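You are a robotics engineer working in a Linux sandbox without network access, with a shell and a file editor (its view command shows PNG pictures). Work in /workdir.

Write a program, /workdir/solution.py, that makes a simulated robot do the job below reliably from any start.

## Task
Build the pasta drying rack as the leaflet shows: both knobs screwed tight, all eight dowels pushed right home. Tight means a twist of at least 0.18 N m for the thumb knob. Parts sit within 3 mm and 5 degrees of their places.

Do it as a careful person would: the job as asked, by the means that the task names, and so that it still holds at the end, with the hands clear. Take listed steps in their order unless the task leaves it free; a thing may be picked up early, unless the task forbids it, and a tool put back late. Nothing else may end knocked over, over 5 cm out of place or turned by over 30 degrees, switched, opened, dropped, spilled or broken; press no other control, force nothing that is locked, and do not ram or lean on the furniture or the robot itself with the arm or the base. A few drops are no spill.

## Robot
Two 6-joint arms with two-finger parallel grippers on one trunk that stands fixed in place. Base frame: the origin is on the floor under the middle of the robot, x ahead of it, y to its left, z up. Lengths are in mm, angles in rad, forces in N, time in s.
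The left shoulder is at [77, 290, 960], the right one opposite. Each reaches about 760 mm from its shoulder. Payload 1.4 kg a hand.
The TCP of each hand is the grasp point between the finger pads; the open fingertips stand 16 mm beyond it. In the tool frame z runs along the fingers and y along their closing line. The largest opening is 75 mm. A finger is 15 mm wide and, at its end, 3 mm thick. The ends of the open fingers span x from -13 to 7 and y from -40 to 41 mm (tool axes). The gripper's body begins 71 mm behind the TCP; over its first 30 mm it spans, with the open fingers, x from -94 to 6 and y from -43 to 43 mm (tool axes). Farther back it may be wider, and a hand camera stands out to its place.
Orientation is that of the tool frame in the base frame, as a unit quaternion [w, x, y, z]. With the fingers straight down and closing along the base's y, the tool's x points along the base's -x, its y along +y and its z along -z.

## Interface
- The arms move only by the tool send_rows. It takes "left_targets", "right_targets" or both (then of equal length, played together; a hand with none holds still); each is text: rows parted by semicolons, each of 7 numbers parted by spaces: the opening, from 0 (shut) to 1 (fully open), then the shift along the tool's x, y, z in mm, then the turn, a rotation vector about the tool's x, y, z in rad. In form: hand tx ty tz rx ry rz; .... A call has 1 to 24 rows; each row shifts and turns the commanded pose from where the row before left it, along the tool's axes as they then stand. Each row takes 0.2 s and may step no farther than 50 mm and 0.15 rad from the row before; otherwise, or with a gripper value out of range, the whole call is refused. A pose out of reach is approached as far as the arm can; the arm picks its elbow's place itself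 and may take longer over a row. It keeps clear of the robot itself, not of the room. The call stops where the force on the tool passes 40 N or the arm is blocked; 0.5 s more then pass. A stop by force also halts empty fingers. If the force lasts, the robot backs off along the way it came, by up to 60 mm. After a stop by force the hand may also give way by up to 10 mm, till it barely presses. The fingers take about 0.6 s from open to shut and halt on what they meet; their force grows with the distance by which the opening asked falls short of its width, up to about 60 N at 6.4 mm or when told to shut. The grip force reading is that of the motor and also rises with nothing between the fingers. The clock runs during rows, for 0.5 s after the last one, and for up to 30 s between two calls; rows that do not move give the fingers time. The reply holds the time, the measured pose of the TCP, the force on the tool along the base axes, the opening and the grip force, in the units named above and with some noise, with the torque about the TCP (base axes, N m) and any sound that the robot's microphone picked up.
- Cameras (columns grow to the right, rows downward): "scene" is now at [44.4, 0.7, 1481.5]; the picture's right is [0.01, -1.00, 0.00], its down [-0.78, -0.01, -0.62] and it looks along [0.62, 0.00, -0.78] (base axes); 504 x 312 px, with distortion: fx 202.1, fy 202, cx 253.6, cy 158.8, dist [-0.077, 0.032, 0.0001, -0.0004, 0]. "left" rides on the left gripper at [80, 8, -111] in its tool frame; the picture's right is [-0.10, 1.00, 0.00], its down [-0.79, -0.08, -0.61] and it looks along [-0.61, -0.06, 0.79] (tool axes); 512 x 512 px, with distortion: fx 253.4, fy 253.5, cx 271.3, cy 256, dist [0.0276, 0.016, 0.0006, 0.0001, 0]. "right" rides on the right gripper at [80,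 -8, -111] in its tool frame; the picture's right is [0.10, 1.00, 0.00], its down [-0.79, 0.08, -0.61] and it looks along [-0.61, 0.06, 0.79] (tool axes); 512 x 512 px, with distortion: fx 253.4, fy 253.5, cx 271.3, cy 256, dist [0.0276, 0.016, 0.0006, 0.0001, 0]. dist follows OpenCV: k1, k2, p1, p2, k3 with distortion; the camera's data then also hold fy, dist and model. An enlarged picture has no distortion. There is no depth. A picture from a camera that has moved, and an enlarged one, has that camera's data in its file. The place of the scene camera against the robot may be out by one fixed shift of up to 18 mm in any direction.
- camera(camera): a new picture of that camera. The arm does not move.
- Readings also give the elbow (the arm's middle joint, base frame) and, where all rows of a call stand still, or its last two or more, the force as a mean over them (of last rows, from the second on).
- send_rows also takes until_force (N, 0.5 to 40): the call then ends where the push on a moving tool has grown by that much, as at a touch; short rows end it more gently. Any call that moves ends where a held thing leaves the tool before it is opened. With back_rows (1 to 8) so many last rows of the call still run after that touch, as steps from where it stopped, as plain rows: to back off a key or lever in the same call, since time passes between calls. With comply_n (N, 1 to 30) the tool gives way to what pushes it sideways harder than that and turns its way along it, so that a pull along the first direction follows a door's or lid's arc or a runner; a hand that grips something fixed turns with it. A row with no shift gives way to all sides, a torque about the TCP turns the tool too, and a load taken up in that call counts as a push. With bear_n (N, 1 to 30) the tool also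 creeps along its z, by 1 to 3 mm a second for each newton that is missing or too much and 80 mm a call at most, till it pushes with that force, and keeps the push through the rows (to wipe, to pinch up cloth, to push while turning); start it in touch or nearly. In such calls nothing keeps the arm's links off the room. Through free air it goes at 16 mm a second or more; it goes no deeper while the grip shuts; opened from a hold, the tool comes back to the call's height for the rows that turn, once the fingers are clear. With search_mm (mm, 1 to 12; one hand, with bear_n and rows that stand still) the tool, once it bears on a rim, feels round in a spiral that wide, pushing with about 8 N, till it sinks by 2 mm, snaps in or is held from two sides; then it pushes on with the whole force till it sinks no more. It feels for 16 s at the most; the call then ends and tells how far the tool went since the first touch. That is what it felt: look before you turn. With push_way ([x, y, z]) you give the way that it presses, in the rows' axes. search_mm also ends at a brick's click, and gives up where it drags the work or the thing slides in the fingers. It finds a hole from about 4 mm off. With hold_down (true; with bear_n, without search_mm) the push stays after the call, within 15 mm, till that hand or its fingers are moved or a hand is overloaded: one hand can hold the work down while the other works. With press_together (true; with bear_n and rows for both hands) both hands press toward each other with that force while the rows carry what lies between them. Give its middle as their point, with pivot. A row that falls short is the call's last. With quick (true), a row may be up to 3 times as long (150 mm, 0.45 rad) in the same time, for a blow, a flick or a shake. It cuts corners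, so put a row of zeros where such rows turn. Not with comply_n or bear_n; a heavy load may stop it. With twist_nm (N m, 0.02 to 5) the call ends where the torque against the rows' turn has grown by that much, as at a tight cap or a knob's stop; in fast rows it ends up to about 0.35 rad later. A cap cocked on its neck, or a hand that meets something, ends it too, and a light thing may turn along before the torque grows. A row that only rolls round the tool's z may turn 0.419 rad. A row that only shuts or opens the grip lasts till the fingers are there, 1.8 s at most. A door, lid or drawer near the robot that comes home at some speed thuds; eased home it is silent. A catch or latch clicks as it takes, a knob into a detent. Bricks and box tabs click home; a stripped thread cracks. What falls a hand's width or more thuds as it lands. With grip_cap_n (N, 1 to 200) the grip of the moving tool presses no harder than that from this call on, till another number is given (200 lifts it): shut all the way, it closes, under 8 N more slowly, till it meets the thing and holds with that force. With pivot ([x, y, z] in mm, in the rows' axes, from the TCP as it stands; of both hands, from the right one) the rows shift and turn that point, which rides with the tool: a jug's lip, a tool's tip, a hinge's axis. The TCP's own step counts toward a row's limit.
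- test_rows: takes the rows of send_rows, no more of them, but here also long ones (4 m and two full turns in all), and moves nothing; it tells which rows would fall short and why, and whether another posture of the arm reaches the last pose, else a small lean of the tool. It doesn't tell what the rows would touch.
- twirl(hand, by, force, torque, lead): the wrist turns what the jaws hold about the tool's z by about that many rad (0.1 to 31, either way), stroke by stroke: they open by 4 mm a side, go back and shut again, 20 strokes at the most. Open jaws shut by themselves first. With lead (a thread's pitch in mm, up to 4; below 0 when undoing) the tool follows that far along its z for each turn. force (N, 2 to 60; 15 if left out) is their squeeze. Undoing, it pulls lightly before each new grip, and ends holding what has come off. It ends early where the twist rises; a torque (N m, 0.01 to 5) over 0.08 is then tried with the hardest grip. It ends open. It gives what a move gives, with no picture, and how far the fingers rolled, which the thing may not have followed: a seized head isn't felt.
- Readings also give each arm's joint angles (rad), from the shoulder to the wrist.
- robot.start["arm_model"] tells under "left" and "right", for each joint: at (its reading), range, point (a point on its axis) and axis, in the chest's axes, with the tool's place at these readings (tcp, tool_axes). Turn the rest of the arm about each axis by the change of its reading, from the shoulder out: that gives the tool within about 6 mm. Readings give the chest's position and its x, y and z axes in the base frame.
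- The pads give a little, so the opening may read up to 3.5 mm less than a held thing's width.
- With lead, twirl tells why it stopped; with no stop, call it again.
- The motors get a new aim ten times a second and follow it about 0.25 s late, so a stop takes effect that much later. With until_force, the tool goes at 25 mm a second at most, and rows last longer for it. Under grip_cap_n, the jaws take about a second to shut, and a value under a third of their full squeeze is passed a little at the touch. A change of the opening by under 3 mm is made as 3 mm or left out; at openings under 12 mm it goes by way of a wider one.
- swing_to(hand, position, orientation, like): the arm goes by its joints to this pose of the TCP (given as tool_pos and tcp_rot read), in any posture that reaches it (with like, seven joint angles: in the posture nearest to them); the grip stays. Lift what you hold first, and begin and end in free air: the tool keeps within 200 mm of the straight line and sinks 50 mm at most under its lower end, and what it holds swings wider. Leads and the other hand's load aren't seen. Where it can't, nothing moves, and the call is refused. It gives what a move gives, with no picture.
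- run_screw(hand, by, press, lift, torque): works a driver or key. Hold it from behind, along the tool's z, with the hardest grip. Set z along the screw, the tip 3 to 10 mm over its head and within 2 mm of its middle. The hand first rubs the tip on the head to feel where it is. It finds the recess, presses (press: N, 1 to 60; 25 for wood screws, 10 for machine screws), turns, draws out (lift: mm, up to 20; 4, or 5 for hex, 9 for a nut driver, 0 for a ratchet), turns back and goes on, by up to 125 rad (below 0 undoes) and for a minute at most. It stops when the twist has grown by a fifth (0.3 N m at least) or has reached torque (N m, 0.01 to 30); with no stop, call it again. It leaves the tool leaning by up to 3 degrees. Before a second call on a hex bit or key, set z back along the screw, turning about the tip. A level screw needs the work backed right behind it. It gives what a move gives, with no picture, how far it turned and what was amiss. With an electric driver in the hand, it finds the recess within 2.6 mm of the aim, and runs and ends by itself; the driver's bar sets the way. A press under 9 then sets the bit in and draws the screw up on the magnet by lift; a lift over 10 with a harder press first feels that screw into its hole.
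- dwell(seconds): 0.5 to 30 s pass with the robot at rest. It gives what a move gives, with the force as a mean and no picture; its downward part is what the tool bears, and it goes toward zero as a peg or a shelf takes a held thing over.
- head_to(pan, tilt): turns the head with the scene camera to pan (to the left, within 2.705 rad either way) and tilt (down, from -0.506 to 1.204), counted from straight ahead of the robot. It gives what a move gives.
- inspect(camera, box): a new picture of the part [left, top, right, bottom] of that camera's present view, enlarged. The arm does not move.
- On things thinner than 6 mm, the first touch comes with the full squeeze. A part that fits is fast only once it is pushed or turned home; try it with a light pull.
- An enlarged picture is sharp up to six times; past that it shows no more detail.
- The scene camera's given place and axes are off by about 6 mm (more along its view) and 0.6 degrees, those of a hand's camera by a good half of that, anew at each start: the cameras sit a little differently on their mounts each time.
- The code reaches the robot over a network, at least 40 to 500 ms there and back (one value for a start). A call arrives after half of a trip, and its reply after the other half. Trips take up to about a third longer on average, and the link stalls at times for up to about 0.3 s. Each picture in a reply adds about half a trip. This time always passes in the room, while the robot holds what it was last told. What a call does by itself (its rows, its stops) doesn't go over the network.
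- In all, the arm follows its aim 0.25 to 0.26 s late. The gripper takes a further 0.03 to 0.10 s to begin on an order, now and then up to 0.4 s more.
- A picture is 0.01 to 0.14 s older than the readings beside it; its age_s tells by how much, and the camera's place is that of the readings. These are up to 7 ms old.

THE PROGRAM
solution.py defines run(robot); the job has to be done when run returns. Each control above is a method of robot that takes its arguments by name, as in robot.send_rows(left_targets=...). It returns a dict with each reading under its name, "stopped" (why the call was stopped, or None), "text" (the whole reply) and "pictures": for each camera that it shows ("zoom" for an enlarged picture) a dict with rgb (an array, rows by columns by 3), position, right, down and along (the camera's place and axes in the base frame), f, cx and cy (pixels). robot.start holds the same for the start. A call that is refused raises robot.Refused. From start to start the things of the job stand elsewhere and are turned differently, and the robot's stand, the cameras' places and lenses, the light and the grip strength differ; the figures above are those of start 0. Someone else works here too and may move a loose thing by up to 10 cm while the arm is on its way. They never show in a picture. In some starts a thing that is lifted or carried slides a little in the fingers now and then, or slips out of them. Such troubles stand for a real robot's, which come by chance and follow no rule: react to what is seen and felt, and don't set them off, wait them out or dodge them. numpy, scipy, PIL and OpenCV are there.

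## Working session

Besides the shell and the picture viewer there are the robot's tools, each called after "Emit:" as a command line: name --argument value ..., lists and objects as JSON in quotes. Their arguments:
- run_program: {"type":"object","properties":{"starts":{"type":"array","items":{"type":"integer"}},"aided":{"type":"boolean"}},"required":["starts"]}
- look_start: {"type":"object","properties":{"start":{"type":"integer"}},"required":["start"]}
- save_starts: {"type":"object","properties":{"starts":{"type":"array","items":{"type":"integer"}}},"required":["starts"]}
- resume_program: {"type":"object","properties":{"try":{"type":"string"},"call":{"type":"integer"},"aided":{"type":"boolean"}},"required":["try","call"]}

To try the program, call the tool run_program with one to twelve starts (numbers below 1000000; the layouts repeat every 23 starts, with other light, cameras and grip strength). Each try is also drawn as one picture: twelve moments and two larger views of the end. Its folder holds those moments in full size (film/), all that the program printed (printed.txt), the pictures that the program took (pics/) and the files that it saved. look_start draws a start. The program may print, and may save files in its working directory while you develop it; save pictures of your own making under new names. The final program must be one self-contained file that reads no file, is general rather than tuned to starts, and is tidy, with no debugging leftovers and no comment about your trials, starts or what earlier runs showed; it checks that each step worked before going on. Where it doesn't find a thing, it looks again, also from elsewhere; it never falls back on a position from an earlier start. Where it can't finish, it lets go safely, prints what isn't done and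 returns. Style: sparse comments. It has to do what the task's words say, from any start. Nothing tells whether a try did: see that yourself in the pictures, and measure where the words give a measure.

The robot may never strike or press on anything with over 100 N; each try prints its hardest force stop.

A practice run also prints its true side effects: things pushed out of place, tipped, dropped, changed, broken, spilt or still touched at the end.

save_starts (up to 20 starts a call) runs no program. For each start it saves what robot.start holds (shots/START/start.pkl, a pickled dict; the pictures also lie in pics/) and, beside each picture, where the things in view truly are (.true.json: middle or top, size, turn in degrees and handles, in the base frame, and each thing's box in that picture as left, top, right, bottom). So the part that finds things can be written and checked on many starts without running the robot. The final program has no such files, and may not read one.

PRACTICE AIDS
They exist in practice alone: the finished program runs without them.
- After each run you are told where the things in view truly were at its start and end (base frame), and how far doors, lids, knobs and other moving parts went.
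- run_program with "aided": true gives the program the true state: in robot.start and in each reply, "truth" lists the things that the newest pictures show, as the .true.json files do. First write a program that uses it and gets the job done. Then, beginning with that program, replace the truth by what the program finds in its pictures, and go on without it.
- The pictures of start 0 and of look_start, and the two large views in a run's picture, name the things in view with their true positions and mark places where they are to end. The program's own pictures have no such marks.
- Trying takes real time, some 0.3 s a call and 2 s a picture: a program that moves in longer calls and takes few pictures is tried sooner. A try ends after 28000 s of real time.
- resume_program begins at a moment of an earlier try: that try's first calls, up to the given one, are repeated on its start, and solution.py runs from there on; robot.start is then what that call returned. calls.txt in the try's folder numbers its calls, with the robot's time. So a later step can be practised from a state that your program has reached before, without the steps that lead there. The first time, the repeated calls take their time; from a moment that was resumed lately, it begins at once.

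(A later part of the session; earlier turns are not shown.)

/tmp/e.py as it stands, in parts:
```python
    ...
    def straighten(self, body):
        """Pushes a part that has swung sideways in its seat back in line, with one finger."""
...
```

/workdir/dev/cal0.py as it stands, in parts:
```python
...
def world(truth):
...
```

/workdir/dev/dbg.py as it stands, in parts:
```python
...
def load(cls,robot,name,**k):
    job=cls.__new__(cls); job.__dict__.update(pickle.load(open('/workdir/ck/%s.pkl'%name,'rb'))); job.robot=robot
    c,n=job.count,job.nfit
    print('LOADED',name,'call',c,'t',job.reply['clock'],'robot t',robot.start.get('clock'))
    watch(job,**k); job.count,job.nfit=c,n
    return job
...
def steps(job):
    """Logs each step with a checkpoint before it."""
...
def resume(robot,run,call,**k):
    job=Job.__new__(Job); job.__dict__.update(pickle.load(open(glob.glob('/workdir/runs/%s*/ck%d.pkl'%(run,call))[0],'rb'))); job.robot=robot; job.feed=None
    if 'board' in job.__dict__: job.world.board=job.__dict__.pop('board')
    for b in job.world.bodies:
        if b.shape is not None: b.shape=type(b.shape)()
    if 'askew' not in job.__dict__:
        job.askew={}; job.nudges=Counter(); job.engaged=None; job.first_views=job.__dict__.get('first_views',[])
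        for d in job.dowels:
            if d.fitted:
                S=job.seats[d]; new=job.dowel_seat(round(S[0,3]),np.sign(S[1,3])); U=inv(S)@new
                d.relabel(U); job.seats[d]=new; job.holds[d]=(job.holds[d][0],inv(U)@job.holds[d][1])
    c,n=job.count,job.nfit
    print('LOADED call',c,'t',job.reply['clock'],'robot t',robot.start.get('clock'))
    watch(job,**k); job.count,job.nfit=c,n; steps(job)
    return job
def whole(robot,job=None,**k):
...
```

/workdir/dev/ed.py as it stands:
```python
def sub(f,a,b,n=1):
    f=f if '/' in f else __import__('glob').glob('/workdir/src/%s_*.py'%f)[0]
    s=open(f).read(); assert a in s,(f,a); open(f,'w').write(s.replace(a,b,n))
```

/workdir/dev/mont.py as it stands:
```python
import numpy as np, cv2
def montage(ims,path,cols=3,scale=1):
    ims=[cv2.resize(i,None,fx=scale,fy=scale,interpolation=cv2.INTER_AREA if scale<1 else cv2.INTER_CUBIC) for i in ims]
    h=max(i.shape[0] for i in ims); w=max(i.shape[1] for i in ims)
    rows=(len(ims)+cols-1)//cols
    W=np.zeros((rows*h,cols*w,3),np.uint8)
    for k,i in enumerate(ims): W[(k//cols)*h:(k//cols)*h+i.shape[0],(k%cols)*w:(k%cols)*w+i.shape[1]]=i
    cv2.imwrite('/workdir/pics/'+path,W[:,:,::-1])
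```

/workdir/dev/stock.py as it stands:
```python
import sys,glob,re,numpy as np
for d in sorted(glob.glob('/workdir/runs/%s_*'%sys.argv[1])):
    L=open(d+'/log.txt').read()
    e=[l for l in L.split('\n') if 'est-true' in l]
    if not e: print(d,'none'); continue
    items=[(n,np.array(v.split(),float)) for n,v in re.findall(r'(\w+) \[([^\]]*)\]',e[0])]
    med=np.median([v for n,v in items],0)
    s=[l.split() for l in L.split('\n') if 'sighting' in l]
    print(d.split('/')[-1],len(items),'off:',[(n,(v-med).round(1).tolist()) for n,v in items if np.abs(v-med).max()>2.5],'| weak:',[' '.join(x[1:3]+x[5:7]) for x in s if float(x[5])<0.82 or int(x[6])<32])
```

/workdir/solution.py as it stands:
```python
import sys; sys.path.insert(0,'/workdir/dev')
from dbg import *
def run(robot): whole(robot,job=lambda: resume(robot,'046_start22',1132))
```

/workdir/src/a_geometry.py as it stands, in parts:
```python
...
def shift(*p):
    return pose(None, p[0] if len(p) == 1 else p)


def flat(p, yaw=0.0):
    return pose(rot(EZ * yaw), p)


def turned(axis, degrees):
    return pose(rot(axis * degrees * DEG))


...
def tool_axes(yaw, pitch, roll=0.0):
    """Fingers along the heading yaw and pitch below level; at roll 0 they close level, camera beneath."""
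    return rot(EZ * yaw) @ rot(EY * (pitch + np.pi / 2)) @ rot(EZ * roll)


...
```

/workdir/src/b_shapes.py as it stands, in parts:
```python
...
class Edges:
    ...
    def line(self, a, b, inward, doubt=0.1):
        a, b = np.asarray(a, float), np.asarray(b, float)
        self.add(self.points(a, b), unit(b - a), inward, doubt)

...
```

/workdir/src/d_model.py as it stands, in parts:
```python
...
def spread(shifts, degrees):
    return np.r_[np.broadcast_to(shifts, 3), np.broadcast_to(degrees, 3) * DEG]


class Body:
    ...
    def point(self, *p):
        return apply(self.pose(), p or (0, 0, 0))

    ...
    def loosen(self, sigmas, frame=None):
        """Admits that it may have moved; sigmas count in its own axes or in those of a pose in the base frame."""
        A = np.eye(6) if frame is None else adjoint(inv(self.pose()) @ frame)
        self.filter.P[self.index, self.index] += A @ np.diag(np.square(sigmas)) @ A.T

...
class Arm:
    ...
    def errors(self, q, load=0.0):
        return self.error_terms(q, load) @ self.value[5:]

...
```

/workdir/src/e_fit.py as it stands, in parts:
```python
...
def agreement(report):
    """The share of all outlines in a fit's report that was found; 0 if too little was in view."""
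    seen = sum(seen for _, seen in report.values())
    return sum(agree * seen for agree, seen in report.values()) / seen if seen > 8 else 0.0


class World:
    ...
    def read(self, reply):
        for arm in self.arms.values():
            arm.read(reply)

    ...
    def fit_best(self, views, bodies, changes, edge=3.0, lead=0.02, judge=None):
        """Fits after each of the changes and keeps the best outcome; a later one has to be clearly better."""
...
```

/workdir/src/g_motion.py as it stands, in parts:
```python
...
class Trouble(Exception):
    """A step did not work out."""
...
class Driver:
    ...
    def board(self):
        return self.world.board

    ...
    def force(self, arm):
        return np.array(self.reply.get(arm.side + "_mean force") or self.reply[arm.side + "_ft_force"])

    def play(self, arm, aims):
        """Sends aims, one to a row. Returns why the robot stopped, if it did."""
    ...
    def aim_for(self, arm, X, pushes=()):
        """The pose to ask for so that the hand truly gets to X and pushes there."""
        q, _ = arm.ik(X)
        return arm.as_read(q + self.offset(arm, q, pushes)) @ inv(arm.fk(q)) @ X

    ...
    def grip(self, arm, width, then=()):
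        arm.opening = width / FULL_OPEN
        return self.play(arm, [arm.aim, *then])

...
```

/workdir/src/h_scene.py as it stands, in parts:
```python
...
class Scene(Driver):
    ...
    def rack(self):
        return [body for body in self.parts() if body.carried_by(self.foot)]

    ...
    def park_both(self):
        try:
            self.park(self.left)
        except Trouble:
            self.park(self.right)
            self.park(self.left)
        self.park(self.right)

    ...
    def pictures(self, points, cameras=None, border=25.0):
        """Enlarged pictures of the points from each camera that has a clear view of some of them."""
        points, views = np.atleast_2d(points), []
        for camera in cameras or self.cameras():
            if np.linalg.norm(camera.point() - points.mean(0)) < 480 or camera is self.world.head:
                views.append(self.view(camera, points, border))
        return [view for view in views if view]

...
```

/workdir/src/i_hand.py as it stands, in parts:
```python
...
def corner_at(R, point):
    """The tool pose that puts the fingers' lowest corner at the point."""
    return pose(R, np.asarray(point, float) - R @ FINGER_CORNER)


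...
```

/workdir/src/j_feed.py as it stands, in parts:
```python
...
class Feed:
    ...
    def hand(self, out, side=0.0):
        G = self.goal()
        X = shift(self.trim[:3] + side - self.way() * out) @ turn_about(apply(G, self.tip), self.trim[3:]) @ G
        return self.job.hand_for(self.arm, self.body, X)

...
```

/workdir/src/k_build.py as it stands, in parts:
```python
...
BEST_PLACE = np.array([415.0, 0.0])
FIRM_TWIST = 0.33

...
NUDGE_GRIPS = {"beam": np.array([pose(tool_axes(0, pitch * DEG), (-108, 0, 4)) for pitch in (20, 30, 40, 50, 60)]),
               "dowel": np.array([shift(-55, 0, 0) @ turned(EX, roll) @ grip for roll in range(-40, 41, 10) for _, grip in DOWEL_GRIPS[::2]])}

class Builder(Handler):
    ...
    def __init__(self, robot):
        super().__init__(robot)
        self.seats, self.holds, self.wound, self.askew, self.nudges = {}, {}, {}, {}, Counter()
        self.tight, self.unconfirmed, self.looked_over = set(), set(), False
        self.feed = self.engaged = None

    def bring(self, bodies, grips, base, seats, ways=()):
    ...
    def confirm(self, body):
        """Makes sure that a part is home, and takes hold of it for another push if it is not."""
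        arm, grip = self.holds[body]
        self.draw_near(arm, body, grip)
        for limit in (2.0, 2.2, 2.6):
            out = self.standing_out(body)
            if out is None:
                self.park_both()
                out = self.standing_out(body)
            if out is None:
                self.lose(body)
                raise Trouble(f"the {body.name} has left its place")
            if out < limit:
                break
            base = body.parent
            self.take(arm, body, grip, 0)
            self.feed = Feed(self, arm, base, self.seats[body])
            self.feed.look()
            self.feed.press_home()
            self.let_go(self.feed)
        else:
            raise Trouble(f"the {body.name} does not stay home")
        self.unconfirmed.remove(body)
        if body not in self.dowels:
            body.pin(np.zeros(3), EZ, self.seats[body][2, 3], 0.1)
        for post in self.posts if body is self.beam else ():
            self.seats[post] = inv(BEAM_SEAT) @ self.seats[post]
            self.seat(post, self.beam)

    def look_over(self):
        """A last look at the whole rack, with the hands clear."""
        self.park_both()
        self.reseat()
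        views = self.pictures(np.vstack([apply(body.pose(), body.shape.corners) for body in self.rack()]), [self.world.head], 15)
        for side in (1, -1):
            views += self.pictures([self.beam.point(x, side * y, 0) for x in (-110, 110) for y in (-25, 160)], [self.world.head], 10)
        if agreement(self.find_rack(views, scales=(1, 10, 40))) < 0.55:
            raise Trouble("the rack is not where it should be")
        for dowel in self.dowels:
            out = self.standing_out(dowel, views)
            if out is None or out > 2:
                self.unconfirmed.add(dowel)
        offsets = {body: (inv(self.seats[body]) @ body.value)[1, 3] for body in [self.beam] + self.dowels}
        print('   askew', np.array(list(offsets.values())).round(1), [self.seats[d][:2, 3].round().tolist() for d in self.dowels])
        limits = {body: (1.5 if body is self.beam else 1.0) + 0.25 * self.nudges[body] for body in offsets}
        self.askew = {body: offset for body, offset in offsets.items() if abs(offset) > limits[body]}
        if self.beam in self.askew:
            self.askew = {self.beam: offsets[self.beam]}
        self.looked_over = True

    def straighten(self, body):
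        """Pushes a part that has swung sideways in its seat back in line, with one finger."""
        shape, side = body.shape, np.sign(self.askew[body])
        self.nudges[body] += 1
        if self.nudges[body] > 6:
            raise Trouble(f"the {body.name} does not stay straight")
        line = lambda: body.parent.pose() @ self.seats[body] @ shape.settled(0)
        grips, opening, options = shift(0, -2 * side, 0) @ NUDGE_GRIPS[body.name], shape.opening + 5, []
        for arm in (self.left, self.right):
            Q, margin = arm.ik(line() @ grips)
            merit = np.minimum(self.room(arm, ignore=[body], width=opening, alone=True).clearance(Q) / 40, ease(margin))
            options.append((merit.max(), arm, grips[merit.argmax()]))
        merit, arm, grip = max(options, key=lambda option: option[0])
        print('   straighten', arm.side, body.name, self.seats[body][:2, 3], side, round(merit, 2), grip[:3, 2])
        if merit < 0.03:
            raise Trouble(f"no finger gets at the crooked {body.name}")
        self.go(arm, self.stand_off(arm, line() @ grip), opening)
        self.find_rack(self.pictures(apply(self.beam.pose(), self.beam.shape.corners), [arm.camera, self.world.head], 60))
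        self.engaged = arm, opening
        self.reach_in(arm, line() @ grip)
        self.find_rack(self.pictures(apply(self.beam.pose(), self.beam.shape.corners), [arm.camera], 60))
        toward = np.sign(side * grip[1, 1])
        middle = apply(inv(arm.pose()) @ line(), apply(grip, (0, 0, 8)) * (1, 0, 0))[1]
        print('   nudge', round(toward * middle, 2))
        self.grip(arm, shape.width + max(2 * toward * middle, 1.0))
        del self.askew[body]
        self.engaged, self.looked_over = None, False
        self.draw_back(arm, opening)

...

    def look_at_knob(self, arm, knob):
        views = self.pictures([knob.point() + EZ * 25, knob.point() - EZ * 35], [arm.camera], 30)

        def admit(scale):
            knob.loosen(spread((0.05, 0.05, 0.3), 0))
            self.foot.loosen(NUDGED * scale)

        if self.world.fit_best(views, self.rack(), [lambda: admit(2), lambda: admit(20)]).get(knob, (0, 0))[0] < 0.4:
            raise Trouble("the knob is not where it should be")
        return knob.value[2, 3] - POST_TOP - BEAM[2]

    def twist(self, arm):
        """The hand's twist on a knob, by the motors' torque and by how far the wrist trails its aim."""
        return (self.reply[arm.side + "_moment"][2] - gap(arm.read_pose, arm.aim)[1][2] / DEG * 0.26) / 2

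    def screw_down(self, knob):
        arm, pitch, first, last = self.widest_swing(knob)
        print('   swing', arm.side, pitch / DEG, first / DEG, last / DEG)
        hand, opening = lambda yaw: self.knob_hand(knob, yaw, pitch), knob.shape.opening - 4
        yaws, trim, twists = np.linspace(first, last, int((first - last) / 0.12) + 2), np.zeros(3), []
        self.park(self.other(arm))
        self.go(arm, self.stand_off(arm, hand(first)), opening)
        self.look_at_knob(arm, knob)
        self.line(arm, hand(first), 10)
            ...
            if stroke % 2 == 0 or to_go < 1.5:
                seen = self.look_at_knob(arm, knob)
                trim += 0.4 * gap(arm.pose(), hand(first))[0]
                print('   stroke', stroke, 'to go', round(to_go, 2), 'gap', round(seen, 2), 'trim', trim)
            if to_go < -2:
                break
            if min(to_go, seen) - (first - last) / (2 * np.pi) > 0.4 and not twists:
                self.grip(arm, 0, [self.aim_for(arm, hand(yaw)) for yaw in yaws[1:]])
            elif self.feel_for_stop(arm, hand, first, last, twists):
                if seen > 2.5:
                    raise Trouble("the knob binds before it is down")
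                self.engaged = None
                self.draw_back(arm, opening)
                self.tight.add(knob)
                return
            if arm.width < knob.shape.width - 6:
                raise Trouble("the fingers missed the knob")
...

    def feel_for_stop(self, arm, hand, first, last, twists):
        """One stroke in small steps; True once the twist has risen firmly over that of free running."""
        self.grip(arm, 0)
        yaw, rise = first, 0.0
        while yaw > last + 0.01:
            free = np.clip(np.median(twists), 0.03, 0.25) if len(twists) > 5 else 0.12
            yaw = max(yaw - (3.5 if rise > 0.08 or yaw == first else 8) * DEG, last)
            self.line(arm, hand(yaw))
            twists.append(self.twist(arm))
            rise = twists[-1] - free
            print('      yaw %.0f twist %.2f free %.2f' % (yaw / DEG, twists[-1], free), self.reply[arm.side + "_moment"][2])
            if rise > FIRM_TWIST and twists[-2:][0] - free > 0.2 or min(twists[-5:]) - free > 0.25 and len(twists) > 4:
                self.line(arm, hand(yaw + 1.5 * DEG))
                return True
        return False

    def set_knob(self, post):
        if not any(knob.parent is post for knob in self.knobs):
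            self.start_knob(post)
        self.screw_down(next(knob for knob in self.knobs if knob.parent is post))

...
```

```bash
cd /workdir; d=$(ls -d runs/052*); echo $d; grep -v "  fit\|standing" $d/log.txt | cut -c1-220 | head -80
```

```text
runs/052_start22
LOADED call 1132 t 1696.2 robot t 1697.2
STEP look_over [] call 1132 t 1696 real 0
   askew [ 2.9  0.9 -0.4  1.8  1.8  0.5 -2.4 -2.3 -1.1] [[63.0, 77.0], [-21.0, 77.0], [-63.0, 77.0], [21.0, 77.0], [-63.0, -77.0], [-21.0, -77.0], [63.0, -77.0], [21.0, -77.0]]
LOOK truth lean [0. 3.] knobs z [981.0, 981.0] side [ 1.3  2.2  0.2  2.2  1.8  0.8  1.8 -1.3] out [ 0.  0.  1.  1. -0.  1.  0.  0.] z [-3. -3. -3. -3. -2. -2. -2. -2.]
LOOK  est. lean 2.9 side [ 0.9  1.8 -0.4  1.8  2.3  1.1  2.4 -0.5] yaws [173.0, 93.0, 174.0, 93.0, 89.0, 88.0, 89.0, 4.0] 92.0
STEP straighten [] call 1138 t 1702 real 15
   straighten right beam [0. 0.] 1.0 0.19 [ 0.77  0.   -0.64]
   nudge 1.91
STEP look_over [] call 1148 t 1729 real 21
   askew [-0.7  1.  -0.4  1.9  1.8  0.7 -2.3 -2.2 -1.1] [[63.0, 77.0], [-21.0, 77.0], [-63.0, 77.0], [21.0, 77.0], [-63.0, -77.0], [-21.0, -77.0], [63.0, -77.0], [21.0, -77.0]]
LOOK truth lean [ 0. -1.] knobs z [980.0, 980.0] side [ 1.3  2.3  0.3  2.2  1.8  0.8  1.8 -1.3] out [ 1.  1.  1.  1. -0. -0. -1.  0.] z [-2. -2. -2. -2. -2. -2. -2. -2.]
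LOOK  est. lean -0.7 side [ 1.   1.8 -0.4  1.9  2.2  1.1  2.3 -0.7] yaws [175.0, 93.0, 177.0, 93.0, 90.0, 90.0, 90.0, 6.0] 92.0
STEP straighten [] call 1154 t 1735 real 33
   straighten left dowel [-63.  77.] 1.0 0.29 [ 0.09  0.64 -0.76]
   nudge 1.64
STEP straighten [] call 1163 t 1758 real 40
   straighten left dowel [21. 77.] 1.0 0.26 [ 0.42  0.   -0.91]
   nudge 1.87
STEP straighten [] call 1172 t 1771 real 46
   straighten right dowel [-21. -77.] -1.0 0.27 [ 0.42  0.   -0.91]
   nudge 2.14
STEP straighten [] call 1181 t 1784 real 52
   straighten right dowel [ 63. -77.] -1.0 0.2 [ 0.42  0.   -0.91]
   nudge 2.19
STEP straighten [] call 1191 t 1798 real 59
   straighten right dowel [ 21. -77.] -1.0 0.14 [ 0.09  0.   -1.  ]
   nudge 2.68
STEP look_over [] call 1200 t 1810 real 66
   askew [-0.7  1.4 -0.4  0.4 -0.   0.7 -0.2 -0.5 -0.7] [[63.0, 77.0], [-21.0, 77.0], [-63.0, 77.0], [21.0, 77.0], [-63.0, -77.0], [-21.0, -77.0], [63.0, -77.0], [21.0, -77.0]]
LOOK truth lean [0. 0.] knobs z [980.0, 980.0] side [ 1.3  0.3  0.3  0.3 -0.3  0.7 -0.3 -1.3] out [ 0.  0. -0. -0.  1.  1.  0.  0.] z [-2. -2. -2. -2. -2. -2. -2. -2.]
LOOK  est. lean -0.7 side [ 1.4 -0.  -0.4  0.4  0.5  0.7  0.2 -0.7] yaws [175.0, 98.0, 177.0, 98.0, 77.0, 82.0, 71.0, 6.0] 92.0
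STEP straighten [] call 1208 t 1819 real 80
   straighten left dowel [63. 77.] 1.0 0.25 [ 0.42  0.   -0.91]
   nudge 1.49
STEP look_over [] call 1217 t 1843 real 86
   askew [-0.6 -0.6 -0.4  0.4  0.   0.7 -0.3 -0.5 -0.7] [[63.0, 77.0], [-21.0, 77.0], [-63.0, 77.0], [21.0, 77.0], [-63.0, -77.0], [-21.0, -77.0], [63.0, -77.0], [21.0, -77.0]]
LOOK truth lean [ 0. -1.] knobs z [980.0, 980.0] side [-0.6  0.4  0.3  0.3  0.7  0.7 -0.3 -1.3] out [ 1.  1.  1.  1. -0. -0. -1. -1.] z [-2. -2. -2. -2. -2. -2. -2. -2.]
LOOK  est. lean -0.6 side [-0.6  0.  -0.4  0.4  0.5  0.7  0.3 -0.7] yaws [178.0, 95.0, 177.0, 95.0, 86.0, 87.0, 85.0, 6.0] 92.0
FINISHED call 1223 t 1847.0
FINISHED truth lean [ 0. -1.] knobs z [980.0, 980.0] side [-0.6  0.4  0.3  0.3  0.7  0.7 -0.3 -1.3] out [ 1.  1.  1.  1. -0. -0. -1. -1.] z [-2. -2. -2. -2. -2. -2. -2. -2.]
```

```bash
cd /workdir; cp dev/driver.txt solution.py; cp -r src bak/src_052
```

```text
(no output)
```

Emit:
run_program --starts '[3,9,21,0]' --aided true

```text
start 3: the program ran to its end; ended at 1432 s after 1297 calls; force stops 0; side effects: none; picture: runs/053_start3/film.png
truly, at the start (base frame, mm): pasta rack foot middle [479.0, 9.0, 762.0], turned 91.0 degrees; pasta rack post middle [528.0, -114.0, 864.0], turned -91.0 degrees; pasta rack post middle [527.0, -194.0, 864.0], turned -91.0 degrees; pasta rack beam middle [473.0, 132.0, 767.0], turned -83.0 degrees; drying dowel middle [320.0, 319.0, 766.0], turned 179.0 degrees; drying dowel middle [360.0, 318.0, 766.0], turned 179.0 degrees; drying dowel middle [400.0, 318.0, 766.0], turned 179.0 degrees; drying dowel middle [440.0, 317.0, 766.0], turned 179.0 degrees; drying dowel middle [311.0, -281.0, 766.0], turned 179.0 degrees; drying dowel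 middle [351.0, -282.0, 766.0], turned 179.0 degrees; drying dowel middle [391.0, -282.0, 766.0], turned 179.0 degrees; drying dowel middle [431.0, -283.0, 766.0], turned 179.0 degrees; thumb knob middle [453.0, -104.0, 760.0], turned 93.0 degrees; thumb knob middle [218.0, -111.0, 748.0], turned -69.0 degrees; blue work board middle [430.0, 17.0, 754.0], turned -91.0 degrees
truly, at the end (base frame, mm): pasta rack foot middle [422.0, 2.0, 762.0], turned 88.0 degrees; pasta rack post middle [322.0, 6.0, 866.0], turned -4.0 degrees; pasta rack post middle [522.0, -1.0, 866.0], turned -94.0 degrees; pasta rack beam middle [422.0, 2.0, 957.0], turned -92.0 degrees; drying dowel middle [488.0, 77.0, 954.0], turned 172.0 degrees; drying dowel middle [445.0, 79.0, 955.0], turned 173.0 degrees; drying dowel middle [404.0, 80.0, 955.0], turned 91.0 degrees; drying dowel middle [362.0, 81.0, 955.0], turned 172.0 degrees; drying dowel middle [482.0, -77.0, 955.0], turned 74.0 degrees; drying dowel middle [440.0, -76.0, 955.0], turned 65.0 degrees; drying dowel middle [398.0, -74.0, 955.0], turned 90.0 degrees; drying dowel middle [356.0, -73.0, 955.0], turned 90.0 degrees; thumb knob middle [522.0, -1.0, 980.0], turned -60.0 degrees; thumb knob middle [323.0, 6.0, 980.0], turned 80.0 degrees; yellow t-shirt middle [560.0, -547.0, 772.0], its own corners (two of the hem, then the upper outer ends) [[565.0, -626.0, 741.0], [556.0, -554.0, 741.0], [659.0, -498.0, 741.0], [484.0, -602.0, 741.0]], the middle of its top edge [583.0, -463.0, 745.0], 20% lying open; checked towel middle [575.0, 570.0, 764.0], its own corners [[472.0, 656.0, 745.0], [549.0, 576.0, 741.0], [693.0, 578.0, 741.0], [609.0, 462.0, 742.0]], 16% lying open
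  [239] STOPPED stopped in row 7 (left hand): the held thing left the tool; the commanded pose is now the measured one
TROUBLE the beam slipped out of the fingers
FINISHED call 1296 t 1422.0
FINISHED truth lean [0. 0.] knobs z [980.0, 980.0] side [ 0.8 -0.2  0.8  0.7 -0.7 -0.8 -0.8 -0.8] out [-0.  1.  0.  0.  0.  0. -0. -0.] z [-3. -2. -2. -2. -2. -2. -2. -2.]

start 9: the program ran to its end; ended at 1542 s after 1302 calls; force stops 0; side effects: none; picture: runs/053_start9/film.png
truly, at the start (base frame, mm): pasta rack foot middle [554.0, 34.0, 762.0], turned 106.0 degrees; pasta rack post middle [653.0, -115.0, 864.0], turned -90.0 degrees; pasta rack post middle [652.0, -195.0, 864.0], turned -90.0 degrees; pasta rack beam middle [545.0, 196.0, 767.0], turned -91.0 degrees; drying dowel middle [438.0, 315.0, 766.0], turned 180.0 degrees; drying dowel middle [478.0, 315.0, 766.0], turned 180.0 degrees; drying dowel middle [518.0, 315.0, 766.0], turned 180.0 degrees; drying dowel middle [558.0, 315.0, 766.0], turned 180.0 degrees; drying dowel middle [437.0, -285.0, 766.0], turned 180.0 degrees; drying dowel middle [477.0, -285.0, 766.0], turned 180.0 degrees; drying dowel middle [517.0, -285.0, 766.0], turned 180.0 degrees; drying dowel middle [557.0, -285.0, 766.0], turned 180.0 degrees; thumb knob middle [543.0, -125.0, 760.0], turned -90.0 degrees; thumb knob middle [378.0, -83.0, 755.0], turned 94.0 degrees; blue work board middle [553.0, 15.0, 754.0], turned -90.0 degrees
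truly, at the end (base frame, mm): pasta rack foot middle [463.0, 28.0, 762.0], turned 86.0 degrees; pasta rack post middle [563.0, 21.0, 866.0], turned -96.0 degrees; pasta rack post middle [364.0, 36.0, 866.0], turned -96.0 degrees; pasta rack beam middle [463.0, 28.0, 957.0], turned -94.0 degrees; drying dowel middle [531.0, 101.0, 954.0], turned 174.0 degrees; drying dowel middle [490.0, 104.0, 955.0], turned 170.0 degrees; drying dowel middle [448.0, 107.0, 955.0], turned 87.0 degrees; drying dowel middle [406.0, 110.0, 955.0], turned 171.0 degrees; drying dowel middle [520.0, -54.0, 955.0], turned 1.0 degrees; drying dowel middle [477.0, -51.0, 955.0], turned 0.0 degrees; drying dowel middle [436.0, -48.0, 955.0], turned 72.0 degrees; drying dowel middle [395.0, -45.0, 955.0], turned 86.0 degrees; thumb knob middle [364.0, 36.0, 980.0], turned 155.0 degrees; thumb knob middle [563.0, 21.0, 980.0], turned -132.0 degrees
FINISHED call 1301 t 1530.6
FINISHED truth lean [0. 0.] knobs z [980.0, 980.0] side [-0.1  0.8  0.7  0.6 -0.6 -1.7 -0.8  0.1] out [0. 1. 1. 1. 1. 1. 1. 0.] z [-3. -2. -2. -2. -2. -2. -2. -2.]

start 21: the program ran to its end; ended at 1882 s after 1307 calls; force stops 0; side effects: none; picture: runs/053_start21/film.png
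truly, at the start (base frame, mm): pasta rack foot middle [470.0, 22.0, 762.0], turned 94.0 degrees; pasta rack post middle [645.0, -98.0, 864.0], turned -88.0 degrees; pasta rack post middle [647.0, -177.0, 864.0], turned -88.0 degrees; pasta rack beam middle [463.0, 137.0, 767.0], turned 94.0 degrees; drying dowel middle [416.0, 325.0, 766.0], turned -178.0 degrees; drying dowel middle [456.0, 327.0, 766.0], turned -178.0 degrees; drying dowel middle [496.0, 328.0, 766.0], turned -178.0 degrees; drying dowel middle [536.0, 329.0, 766.0], turned -178.0 degrees; drying dowel middle [435.0, -274.0, 766.0], turned -178.0 degrees; drying dowel middle [475.0, -273.0, 766.0], turned -178.0 degrees; drying dowel middle [515.0, -272.0, 766.0], turned -178.0 degrees; drying dowel middle [555.0, -270.0, 766.0], turned -178.0 degrees; thumb knob middle [599.0, -140.0, 760.0], turned -137.0 degrees; thumb knob middle [432.0, -132.0, 760.0], turned 78.0 degrees; blue work board middle [541.0, 29.0, 754.0], turned -88.0 degrees
truly, at the end (base frame, mm): pasta rack foot middle [462.0, 7.0, 762.0], turned 86.0 degrees; pasta rack post middle [363.0, 15.0, 866.0], turned -96.0 degrees; pasta rack post middle [562.0, -1.0, 866.0], turned -96.0 degrees; pasta rack beam middle [462.0, 6.0, 957.0], turned 86.0 degrees; drying dowel middle [531.0, 79.0, 954.0], turned 170.0 degrees; drying dowel middle [489.0, 82.0, 955.0], turned 174.0 degrees; drying dowel middle [447.0, 85.0, 954.0], turned 90.0 degrees; drying dowel middle [405.0, 88.0, 954.0], turned 171.0 degrees; drying dowel middle [519.0, -75.0, 955.0], turned 1.0 degrees; drying dowel middle [477.0, -72.0, 955.0], turned 0.0 degrees; drying dowel middle [435.0, -69.0, 955.0], turned 76.0 degrees; drying dowel middle [394.0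, -66.0, 955.0], turned 87.0 degrees; thumb knob middle [363.0, 15.0, 980.0], turned 79.0 degrees; thumb knob middle [562.0, -1.0, 980.0], turned -55.0 degrees; yellow t-shirt middle [660.0, -547.0, 772.0], its own corners (two of the hem, then the upper outer ends) [[665.0, -626.0, 741.0], [656.0, -554.0, 741.0], [759.0, -498.0, 741.0], [584.0, -602.0, 741.0]], the middle of its top edge [683.0, -463.0, 745.0], 20% lying open
FINISHED call 1306 t 1869.0
FINISHED truth lean [ 0. -1.] knobs z [980.0, 980.0] side [-0.4 -0.5 -0.6 -0.7  0.6  0.5  0.4  1.3] out [ 2.  1.  0. -0. -1. -1.  0.  0.] z [-3. -2. -3. -3. -2. -2. -2. -2.]

start 0: the program ran to its end; ended at 1450 s after 1327 calls; force stops 0; side effects: none; picture: runs/053_start0/film.png
truly, at the start (base frame, mm): pasta rack foot middle [495.0, 1.0, 762.0], turned -88.0 degrees; pasta rack post middle [683.0, -113.0, 864.0], turned -90.0 degrees; pasta rack post middle [683.0, -193.0, 864.0], turned -90.0 degrees; pasta rack beam middle [471.0, 155.0, 767.0], turned 78.0 degrees; drying dowel middle [464.0, 315.0, 766.0], turned -179.0 degrees; drying dowel middle [504.0, 315.0, 766.0], turned -179.0 degrees; drying dowel middle [544.0, 316.0, 766.0], turned -179.0 degrees; drying dowel middle [584.0, 316.0, 766.0], turned -179.0 degrees; drying dowel middle [469.0, -285.0, 766.0], turned -180.0 degrees; drying dowel middle [509.0, -285.0, 766.0], turned -180.0 degrees; drying dowel middle [549.0, -284.0, 766.0], turned -180.0 degrees; drying dowel middle [589.0, -284.0, 766.0], turned -180.0 degrees; thumb knob middle [621.0, -136.0, 760.0], turned -23.0 degrees; thumb knob middle [432.0, -150.0, 760.0], turned -31.0 degrees; blue work board middle [581.0, 16.0, 754.0], turned -90.0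 degrees
truly, at the end (base frame, mm): pasta rack foot middle [508.0, 106.0, 762.0], turned -146.0 degrees; pasta rack post middle [452.0, 189.0, 866.0], turned -148.0 degrees; pasta rack post middle [564.0, 23.0, 866.0], turned -147.0 degrees; pasta rack beam middle [507.0, 107.0, 957.0], turned 34.0 degrees; drying dowel middle [607.0, 98.0, 955.0], turned 123.0 degrees; drying dowel middle [584.0, 132.0, 955.0], turned 121.0 degrees; drying dowel middle [561.0, 166.0, 955.0], turned 117.0 degrees; drying dowel middle [536.0, 202.0, 955.0], turned 124.0 degrees; drying dowel middle [478.0, 12.0, 955.0], turned 122.0 degrees; drying dowel middle [456.0, 45.0, 955.0], turned 123.0 degrees; drying dowel middle [432.0, 80.0, 955.0], turned 119.0 degrees; drying dowel middle [408.0, 115.0, 955.0], turned 119.0 degrees; thumb knob middle [452.0, 189.0, 980.0], turned -141.0 degrees; thumb knob middle [564.0, 23.0, 980.0], turned 144.0 degrees
TROUBLE the fingers missed the knob
TROUBLE no finger gets at the crooked dowel
TROUBLE no finger gets at the crooked dowel
TROUBLE no finger gets at the crooked dowel
TROUBLE no finger gets at the crooked dowel
TROUBLE no finger gets at the crooked dowel
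TROUBLE no finger gets at the crooked dowel
Traceback (most recent call last):
```

```bash
cd /workdir; L=runs/053_start0/log.txt; grep "STEP\|TROUBLE" $L | head -14; n=$(grep -n "TROUBLE the fingers missed" $L | cut -d: -f1); sed -n "$((n-42)),$((n+22))p" $L | cut -c1-190
```

```text
STEP set_post [] call 80 t 70 real 71
STEP confirm [] call 149 t 131 real 124
STEP set_post [] call 152 t 131 real 127
STEP confirm [] call 209 t 181 real 174
STEP set_beam [] call 212 t 181 real 177
STEP confirm [] call 305 t 266 real 271
STEP set_knob [] call 308 t 266 real 274
TROUBLE the fingers missed the knob
STEP recover [] call 596 t 670 real 612
STEP set_knob [] call 617 t 677 real 623
STEP set_knob [] call 628 t 694 real 632
STEP set_dowel [63.0, 1] call 808 t 988 real 844
STEP confirm [] call 859 t 1046 real 896
STEP set_dowel [21.0, 1] call 861 t 1046 real 898
      yaw -32 twist 0.38 free 0.10 0.49
      yaw -35 twist 0.38 free 0.10 0.39
      yaw -39 twist 0.34 free 0.10 0.43
      yaw -42 twist 0.36 free 0.10 0.47
      yaw -46 twist 0.27 free 0.11 0.35
      yaw -49 twist 0.29 free 0.11 0.41
      yaw -53 twist 0.31 free 0.11 0.41
      yaw -56 twist 0.31 free 0.11 0.37
      yaw -60 twist 0.36 free 0.11 0.48
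      yaw -63 twist 0.34 free 0.11 0.39
      yaw -67 twist 0.33 free 0.11 0.41
      yaw -70 twist 0.36 free 0.11 0.43
      yaw -72 twist 0.36 free 0.11 0.4
  fit323 [570] l2 t=644 (0.2s) s=1.4 be:0.46/213 po:0.48/23 kn:0.73/61
  fit324 [570] l2 t=644 (0.4s) s=2.0 be:0.50/213 po:0.35/19 kn:0.65/60
   stroke 38 to go -0.3 gap 0.27 trim [-0.52 -3.14 -1.64]
      yaw -21 twist 0.04 free 0.11 0.16
      yaw -29 twist 0.37 free 0.11 0.55
      yaw -33 twist 0.28 free 0.11 0.42
      yaw -36 twist 0.23 free 0.11 0.28
      yaw -40 twist 0.26 free 0.11 0.41
      yaw -43 twist 0.34 free 0.12 0.48
      yaw -47 twist 0.33 free 0.12 0.43
      yaw -50 twist 0.33 free 0.15 0.48
      yaw -54 twist 0.27 free 0.18 0.34
      yaw -57 twist 0.33 free 0.18 0.44
      yaw -61 twist 0.38 free 0.19 0.47
      yaw -64 twist 0.33 free 0.21 0.4
      yaw -68 twist 0.40 free 0.23 0.46
      yaw -71 twist 0.49 free 0.24 0.58
  fit325 [587] l2 t=660 (0.4s) s=1.0 be:0.50/222 po:0.21/26 kn:0.33/60
  fit326 [587] l2 t=660 (0.5s) s=1.2 be:0.51/219 po:0.40/24 kn:0.41/60
   stroke 39 to go -0.45 gap 0.13 trim [ 0.22 -4.82 -1.2 ]
      yaw -21 twist -0.08 free 0.24 0.02
      yaw -29 twist -0.08 free 0.24 -0.05
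      yaw -37 twist -0.14 free 0.23 -0.14
      yaw -45 twist -0.12 free 0.21 -0.1
      yaw -53 twist -0.07 free 0.19 -0.04
      yaw -61 twist -0.03 free 0.18 0.07
      yaw -69 twist -0.07 free 0.18 0.0
      yaw -72 twist -0.02 free 0.15 0.07
   at screw_down:334 < set_knob:359 < step:89 call 596
TROUBLE the fingers missed the knob
STEP recover [] call 596 t 670 real 612
  fit327 [607] s4 t=677 (0.2s) s=2.0 fo:0.08/116 be:0.29/66 po:0.02/49
  fit328 [607] s4 t=677 (0.2s) s=1.6 fo:0.08/117 be:0.37/64 po:0.02/33
  fit329 [608] s5 t=677 (0.1s) s=0.2 do:0.91/59
  fit330 [608] s5 t=677 (0.1s) s=0.1 do:0.91/59
  fit331 [609] s5 t=677 (0.1s) s=0.1 do:1.00/60
  fit332 [609] s5 t=677 (0.1s) s=0.3 do:1.00/60
  fit333 [610] s5 t=677 (0.1s) s=0.6 do:1.00/58
  fit334 [610] s5 t=677 (0.1s) s=0.4 do:1.00/58
  fit335 [611] s5 t=677 (0.1s) s=0.3 do:0.80/56
  fit336 [611] s5 t=677 (0.1s) s=0.1 do:0.80/56
  fit337 [612] s5 t=677 (0.1s) s=0.0 do:1.00/55
  fit338 [612] s5 t=677 (0.1s) s=0.0 do:1.00/55
  fit339 [613] s5 t=677 (0.1s) s=0.1 do:1.00/59
  fit340 [613] s5 t=677 (0.1s) s=0.4 do:0.94/59
  fit341 [614] s5 t=677 (0.1s) s=0.1 do:1.00/57
  fit342 [614] s5 t=677 (0.1s) s=0.1 do:1.00/57
  fit343 [615] s5 t=677 (0.1s) s=0.0 do:1.00/60
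  fit344 [615] s5 t=677 (0.1s) s=0.1 do:1.00/60
  fit345 [616] s5 t=677 (0.1s) s=0.0 kn:0.96/35
  fit346 [616] s5 t=677 (0.1s) s=0.0 kn:0.96/35
  fit347 [617] s4 t=677 (0.2s) s=1.9 fo:0.96/163 be:0.97/108 po:1.00/58 po:1.00/42
```

```bash
cd /workdir; L=runs/053_start0/log.txt; n=$(grep -n "STEP set_knob" $L | head -1 | cut -d: -f1); m=$(grep -n "TROUBLE the fingers missed" $L | cut -d: -f1); sed -n "${n},${m}p" $L | grep -v "F0 out\|  fit" | awk '/yaw/{printf "%s/%s(%s) ", $2,$4,$7; next} {print ""; printf "%s ", substr($0,1,120)}' | cut -c1-420 | tail -32 | head -31; echo; sed -n "${m},\$p" $L | grep -v "F0 out\|  fit" | awk '/yaw/{printf "%s/%s(%s) ", $2,$4,$7; next} {print ""; printf "%s ", substr($0,1,120)}' | cut -c1-420 | head -12
```

```text
   turned 36 
   pull: hand rose 3.34 from -0.23 risen -0.67 aim [-0.62  0.31 14.98] 
   swing left 29.999999999999996 -18.0 -72.0 
   stroke 0 to go 5.4 gap 5.56 trim [ 0.18  0.29 -0.86] 
   stroke 2 to go 5.1 gap 5.26 trim [-0.16 -0.47 -1.26] 
   stroke 4 to go 4.8 gap 4.93 trim [-0.86 -0.35 -2.48] 
   stroke 6 to go 4.5 gap 4.66 trim [-1.56 -0.88 -3.47] 
   stroke 8 to go 4.2 gap 4.32 trim [-1.74 -1.06 -3.26] 
   stroke 10 to go 3.9 gap 4.02 trim [-2.28 -1.4  -3.79] 
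   stroke 12 to go 3.6 gap 3.71 trim [-2.29 -1.47 -4.36] 
   stroke 14 to go 3.3 gap 3.4 trim [-2.39 -1.78 -4.56] 
   stroke 16 to go 3.0 gap 3.11 trim [-1.85 -2.22 -3.88] 
   stroke 18 to go 2.7 gap 2.82 trim [-2.32 -2.3  -4.66] 
   stroke 20 to go 2.4 gap 2.47 trim [-2.53 -2.18 -5.24] 
   stroke 22 to go 2.1 gap 2.2 trim [-2.59 -2.05 -5.35] 
   stroke 24 to go 1.8 gap 1.89 trim [-2.76 -1.92 -5.35] 
   stroke 26 to go 1.5 gap 1.62 trim [-2.45 -1.41 -5.48] 
   stroke 27 to go 1.35 gap 1.39 trim [-2.57 -1.45 -4.91] 
   stroke 28 to go 1.2 gap 1.28 trim [-2.33 -1.35 -5.02] 
   stroke 29 to go 1.05 gap 1.2 trim [-2.77 -1.43 -5.03] 
   stroke 30 to go 0.9 gap 1.0 trim [-2.7  -1.45 -5.56] 
   stroke 31 to go 0.75 gap 0.75 trim [-2.67 -1.23 -4.7 ] 
   stroke 32 to go 0.6 gap 0.61 trim [-2.56 -1.26 -4.75] 
   stroke 33 to go 0.45 gap 0.45 trim [-2.28 -1.52 -4.48] -21/0.11(0.09) -29/0.09(0.15) -37/0.09(0.14) -45/0.11(0.17) -53/0.09(0.09) -61/0.09(0.11) -69/0.08(0.03) -72/0.10(0.1) 
   stroke 34 to go 0.3 gap 0.36 trim [-2.26 -1.92 -3.87] -21/0.08(0.06) -29/0.07(0.07) -37/0.12(0.09) -45/0.07(0.07) -53/0.11(0.12) -61/0.09(0.09) -69/0.09(0.04) -72/0.11(0.13) 
   stroke 35 to go 0.15 gap 0.19 trim [-2.14 -2.16 -3.79] -21/0.10(0.12) -29/0.03(0.1) -37/0.09(0.14) -45/0.11(0.17) -53/0.06(0.06) -61/0.09(0.09) -69/0.06(0.1) -72/0.05(0.08) 
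   stroke 36 to go 0.0 gap 0.33 trim [-1.55 -2.46 -3.03] -21/0.07(0.1) -29/0.07(0.17) -37/0.07(0.12) -45/0.11(0.14) -53/0.18(0.19) -57/0.19(0.23) -60/0.24(0.3) -64/0.29(0.33) -67/0.35(0.39) -71/0.37(0.47) -72/0.35(0.38) 
   stroke 37 to go -0.15 gap 0.44 trim [-1.15 -3.2  -1.97] -21/0.31(0.36) -25/0.37(0.48) -28/0.41(0.5) -32/0.38(0.49) -35/0.38(0.39) -39/0.34(0.43) -42/0.36(0.47) -46/0.27(0.35) -49/0.29(0.41) -53/0.31(0.41) -56/0.31(0.37) -60/0.36(0.48) -63/0.34(0.39) -67/0.33(0.41) -70/0.36(0.43) -72/0.36(0.4) 
   stroke 38 to go -0.3 gap 0.27 trim [-0.52 -3.14 -1.64] -21/0.04(0.16) -29/0.37(0.55) -33/0.28(0.42) -36/0.23(0.28) -40/0.26(0.41) -43/0.34(0.48) -47/0.33(0.43) -50/0.33(0.48) -54/0.27(0.34) -57/0.33(0.44) -61/0.38(0.47) -64/0.33(0.4) -68/0.40(0.46) -71/0.49(0.58) 
   stroke 39 to go -0.45 gap 0.13 trim [ 0.22 -4.82 -1.2 ] -21/-0.08(0.02) -29/-0.08(-0.05) -37/-0.14(-0.14) -45/-0.12(-0.1) -53/-0.07(-0.04) -61/-0.03(0.07) -69/-0.07(0.0) -72/-0.02(0.07) 
   at screw_down:334 < set_knob:359 < step:89 call 596 


TROUBLE the fingers missed the knob 
STEP recover [] call 596 t 670 real 612 
   sighting foot 0.62 2 False 0.96 163 [511.67 105.64 762.44] [-0.  0.  1.] 
STEP set_knob [] call 617 t 677 real 623 
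   swing right 29.999999999999996 81.0 -14.999999999999998 
   stroke 0 to go -0.45 gap 0.12 trim [-0.31  0.38 -0.29] 78/0.33(0.31) 74/0.49(0.59) 
STEP set_knob [] call 628 t 694 real 632 
   fetch right knob 7 [-7.65  0.   17.33] [ 0.77  0.   -0.64] 
   lay down right knob [ 496.5 -150.   752.9] 
   plan left knob [ 496.5 -150.   752.4] [-7.34  0.   18.43] [ 0.72  0.   -0.69] 24 
   look dist 26.9 aside [ 2.7  3.2 -0. ] doubt 0.72 in hand [ 8.2 -0.  18.2] [  -0.1 -133.4   -0.2] 
```

```bash
cd /workdir; cat > /tmp/e.py <<'EOF'
from ed import sub
import glob
f=glob.glob('/workdir/src/k_*.py')[0]; s=open(f).read()
a=s.index('    def look_at_knob'); b=s.index('    def screw_down')
s=s[:a]+'''    def look_at_knob(self, arm, knob):
        """Finds the knob and the rack, which may have turned along with it; returns the gap under the knob."""
        views = self.pictures([knob.point() + EZ * 25, knob.point() - EZ * 35], [arm.camera], 30)

        def admit(scale, turn):
            knob.loosen(spread((0.05, 0.05, 0.3), 0))
            self.foot.loosen(NUDGED * scale)
            self.foot.loosen(spread(0, (0, 0, turn)), flat(knob.point()))

        report = self.world.fit_best(views, self.rack(), [lambda: admit(2, 0), lambda: admit(20, 0), lambda: admit(20, 7)])
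        if report.get(knob, (0, 0))[0] < 0.4 or agreement(report) < 0.55:
            raise Trouble("the knob is not where it should be")
        return knob.value[2, 3] - POST_TOP - BEAM[2]

    def twist(self, arm, X):
        """The hand's twist on a knob, by the motors' torque and by how far the wrist trails the pose X."""
        return (self.reply[arm.side + "_moment"][2] - gap(arm.read_pose, self.aim_for(arm, X))[1][2] / DEG * 0.26) / 2

'''+s[b:]
a=s.index('    def feel_for_stop'); b=s.index('    def set_knob')
s=s[:a]+'''    def feel_for_stop(self, arm, knob, hand, first, last, twists):
        """One stroke in small steps; True once the twist has risen firmly over that of free running.

        The hand bears down, so that the rack does not turn along on the board.
        """
        self.grip(arm, 0)
        yaw, rise, tight = first, np.zeros(1), False
        while yaw > last + 0.01 and not tight:
            yaw = max(yaw - (3.5 if rise[-1] > 0.08 or yaw == first else 8) * DEG, last)
            self.play(arm, self.steps(arm.aim, self.aim_for(arm, hand(yaw), [(-EZ * BEARING_DOWN, knob.point())]), 12))
            twists.append(self.twist(arm, hand(yaw)))
            free = np.clip(np.percentile(twists, 35), 0.03, 0.22) if len(twists) > 5 else 0.12
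            rise = np.array(twists[-8:]) - free
            print('      yaw %.0f twist %.2f free %.2f' % (yaw / DEG, twists[-1], free), self.reply[arm.side + "_moment"][2], self.force(arm))
            tight = rise[-1] > FIRM_TWIST and (rise > 0.2).sum() > 1 or (rise > 0.2).sum() > 5
        self.line(arm, hand(yaw + 1.5 * DEG * tight), 12)
        return tight

'''+s[b:]
open(f,'w').write(s)
sub('k','self.feel_for_stop(arm, hand,','self.feel_for_stop(arm, knob, hand,')
sub('k','FIRM_TWIST = 0.33','FIRM_TWIST, BEARING_DOWN = 0.33, 3.5')
sub('k','''        shape, side = body.shape, np.sign(self.askew[body])
        self.nudges[body] += 1
        if self.nudges[body] > 6:
            raise Trouble(f"the {body.name} does not stay straight")
''','''        shape, side = body.shape, np.sign(self.offsets[body])
        self.askew.remove(body)
        self.nudges[body] += 1
''')
sub('k','''            raise Trouble(f"no finger gets at the crooked {body.name}")
''','''            return
        self.looked_over = False
''')
sub('k','''        del self.askew[body]
        self.engaged, self.looked_over = None, False
''','''        self.engaged = None
''')
sub('k','''        offsets = {body:''','''        self.offsets = {body:''')
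sub('k','list(offsets.values())).round(1), [self.seats[d][:2, 3].round().tolist() for d in self.dowels])','list(self.offsets.values())).round(1))')
sub('k','''        limits = {body: (1.5 if body is self.beam else 1.0) + 0.25 * self.nudges[body] for body in offsets}
        self.askew = {body: offset for body, offset in offsets.items() if abs(offset) > limits[body]}
        if self.beam in self.askew:
            self.askew = {self.beam: offsets[self.beam]}
''','''        self.askew = [body for body, offset in self.offsets.items()
                      if abs(offset) > (1.5 if body is self.beam else 1.0) + 0.25 * self.nudges[body]]
''')
sub('k','self.wound, self.askew, self.nudges = {}, {}, {}, {}, Counter()','self.wound, self.offsets, self.askew, self.nudges = {}, {}, {}, {}, [], Counter()')
sub('k','''"dowel": np.array([shift(-55, 0, 0) @ turned(EX, roll) @ grip for roll in range(-40, 41, 10) for _, grip in DOWEL_GRIPS[::2]])}''',
'''"dowel": np.array([turned(EX, roll) @ corner_at(tool_axes(0, pitch * DEG), (-50, 0, -10))
                                  for roll in range(-50, 51, 10) for pitch in range(35, 86, 10)])}''')
sub('l','''        self.park_both()

    def stand_down''','''        self.park_both()
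        crooked = [body.name for body, offset in self.offsets.items() if abs(offset) > 2.2]
        if crooked:
            print("Not done: straightening a", " and a ".join(crooked))

    def stand_down''')
sub('/workdir/dev/dbg.py','job.askew={};','job.askew=[]; job.offsets={};')
sub('/workdir/dev/dbg.py',"    c,n=job.count,job.nfit\n    print('LOADED call'","    job.askew=list(job.askew); job.offsets=job.__dict__.get('offsets',{})\n    c,n=job.count,job.nfit\n    print('LOADED call'")
EOF
cd dev; python3 - < /tmp/e.py && echo ok
cat > /workdir/dev/knobs.sh <<'EOF'
#!/bin/bash
grep "yaw\|STEP set_knob\|swing\|TROUBLE\|stroke" $1/log.txt | grep -v LOOK | awk '/ yaw /{printf "%s/%s ", $2,$4; free=$6; next} /stroke/{if ($5<0.7) printf "\n  s%s go %s gap %s: ", $2,$5,$7; next} {print ""; printf "%s ", substr($0,1,100)}' | cut -c1-330; echo
EOF
chmod +x /workdir/dev/knobs.sh
cat > /workdir/solution.py <<'EOF'
import sys; sys.path.insert(0,'/workdir/dev')
from dbg import *
def run(robot):
    def job():
        j=resume(robot,'053_start0',308)
        todo=j.to_do
        j.to_do=lambda: [s for s in todo() if s[0]=='a knob']
        return j
    whole(robot,job=job)
EOF
```

```text
ok
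```

Emit:
resume_program --try "053_start0" --call 308 --aided true

```text
start 0: the program ran to its end; ended at 266 s after 0 calls; force stops 0; side effects: none; picture: runs/054_start0/film.png
truly, at the start (base frame, mm): pasta rack foot middle [495.0, 1.0, 762.0], turned -88.0 degrees; pasta rack post middle [683.0, -113.0, 864.0], turned -90.0 degrees; pasta rack post middle [683.0, -193.0, 864.0], turned -90.0 degrees; pasta rack beam middle [471.0, 155.0, 767.0], turned 78.0 degrees; drying dowel middle [464.0, 315.0, 766.0], turned -179.0 degrees; drying dowel middle [504.0, 315.0, 766.0], turned -179.0 degrees; drying dowel middle [544.0, 316.0, 766.0], turned -179.0 degrees; drying dowel middle [584.0, 316.0, 766.0], turned -179.0 degrees; drying dowel middle [469.0, -285.0, 766.0], turned -180.0 degrees; drying dowel middle [509.0, -285.0, 766.0], turned -180.0 degrees; drying dowel middle [549.0, -284.0, 766.0], turned -180.0 degrees; drying dowel middle [589.0, -284.0, 766.0], turned -180.0 degrees; thumb knob middle [621.0, -136.0, 760.0], turned -23.0 degrees; thumb knob middle [432.0, -150.0, 760.0], turned -31.0 degrees; blue work board middle [581.0, 16.0, 754.0], turned -90.0 degrees
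truly, at the end (base frame, mm): pasta rack foot middle [495.0, 1.0, 762.0], turned -87.0 degrees; pasta rack post middle [394.0, -3.0, 866.0], turned -88.0 degrees; pasta rack post middle [595.0, 5.0, 866.0], turned -87.0 degrees; pasta rack beam middle [494.0, 1.0, 957.0], turned 92.0 degrees; drying dowel middle [464.0, 315.0, 766.0], turned -179.0 degrees; drying dowel middle [504.0, 315.0, 766.0], turned -179.0 degrees; drying dowel middle [544.0, 316.0, 766.0], turned -179.0 degrees; drying dowel middle [584.0, 316.0, 766.0], turned -179.0 degrees; drying dowel middle [469.0, -285.0, 766.0], turned -180.0 degrees; drying dowel middle [509.0, -285.0, 766.0], turned -180.0 degrees; drying dowel middle [549.0, -284.0, 766.0], turned -180.0 degrees; drying dowel middle [589.0, -284.0, 766.0], turned -180.0 degrees; thumb knob middle [621.0, -136.0, 760.0], turned -22.0 degrees; thumb knob middle [432.0, -150.0, 760.0], turned -31.0 degrees; blue work board middle [581.0, 16.0, 754.0], turned -89.0 degrees
Traceback (most recent call last):
AttributeError: Can't get local object 'run.<locals>.job.<locals>.<lambda>'
```

```bash
cd /workdir; d=$(ls -d runs/054*); dev/knobs.sh $d; grep " yaw " $d/log.txt | sed -n '1,3p;30,36p'; for s in 3 9 21; do dev/knobs.sh runs/053_start$s | tail -n +2 | grep -B1 -A0 "STEP\|^$" | grep "  s"; done
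```

```text
  s20 go 0.15 gap 0.32: 8/0.15 1/0.16 -7/0.12 -16/0.10 -24/0.13 -32/0.10 -40/0.16 -47/0.19 -55/0.24 -59/0.25 -62/0.35 -66/0.37 -69/0.35 -73/0.43 -76/0.42 -80/0.54 
  s20 go -0.02 gap 0.17: -6/0.17 -15/0.24 -18/0.19 -21/0.24 -25/0.30 -28/0.32 -32/0.44 
  s24 go 0.12 gap 0.16: 8/0.12 1/0.10 -7/0.09 -16/0.11 -24/0.07 -32/0.11 -40/0.19 -43/0.23 -46/0.23 -50/0.23 -53/0.31 -57/0.30 -60/0.39 -64/0.40 -66/0.45 
  s20 go -0.02 gap 0.02: 93/0.25 89/0.25 86/0.33 82/0.39 79/0.35 75/0.49 72/0.48 68/0.52 
  s26 go -0.02 gap 0.12: 66/0.16 58/0.17 50/0.24 46/0.21 38/0.31 34/0.42 31/0.50 
  s20 go -0.02 gap 0.07: -0/0.16 -8/0.24 -12/0.23 -16/0.34 -19/0.35 -22/0.45 -26/0.45 -29/0.54 
```

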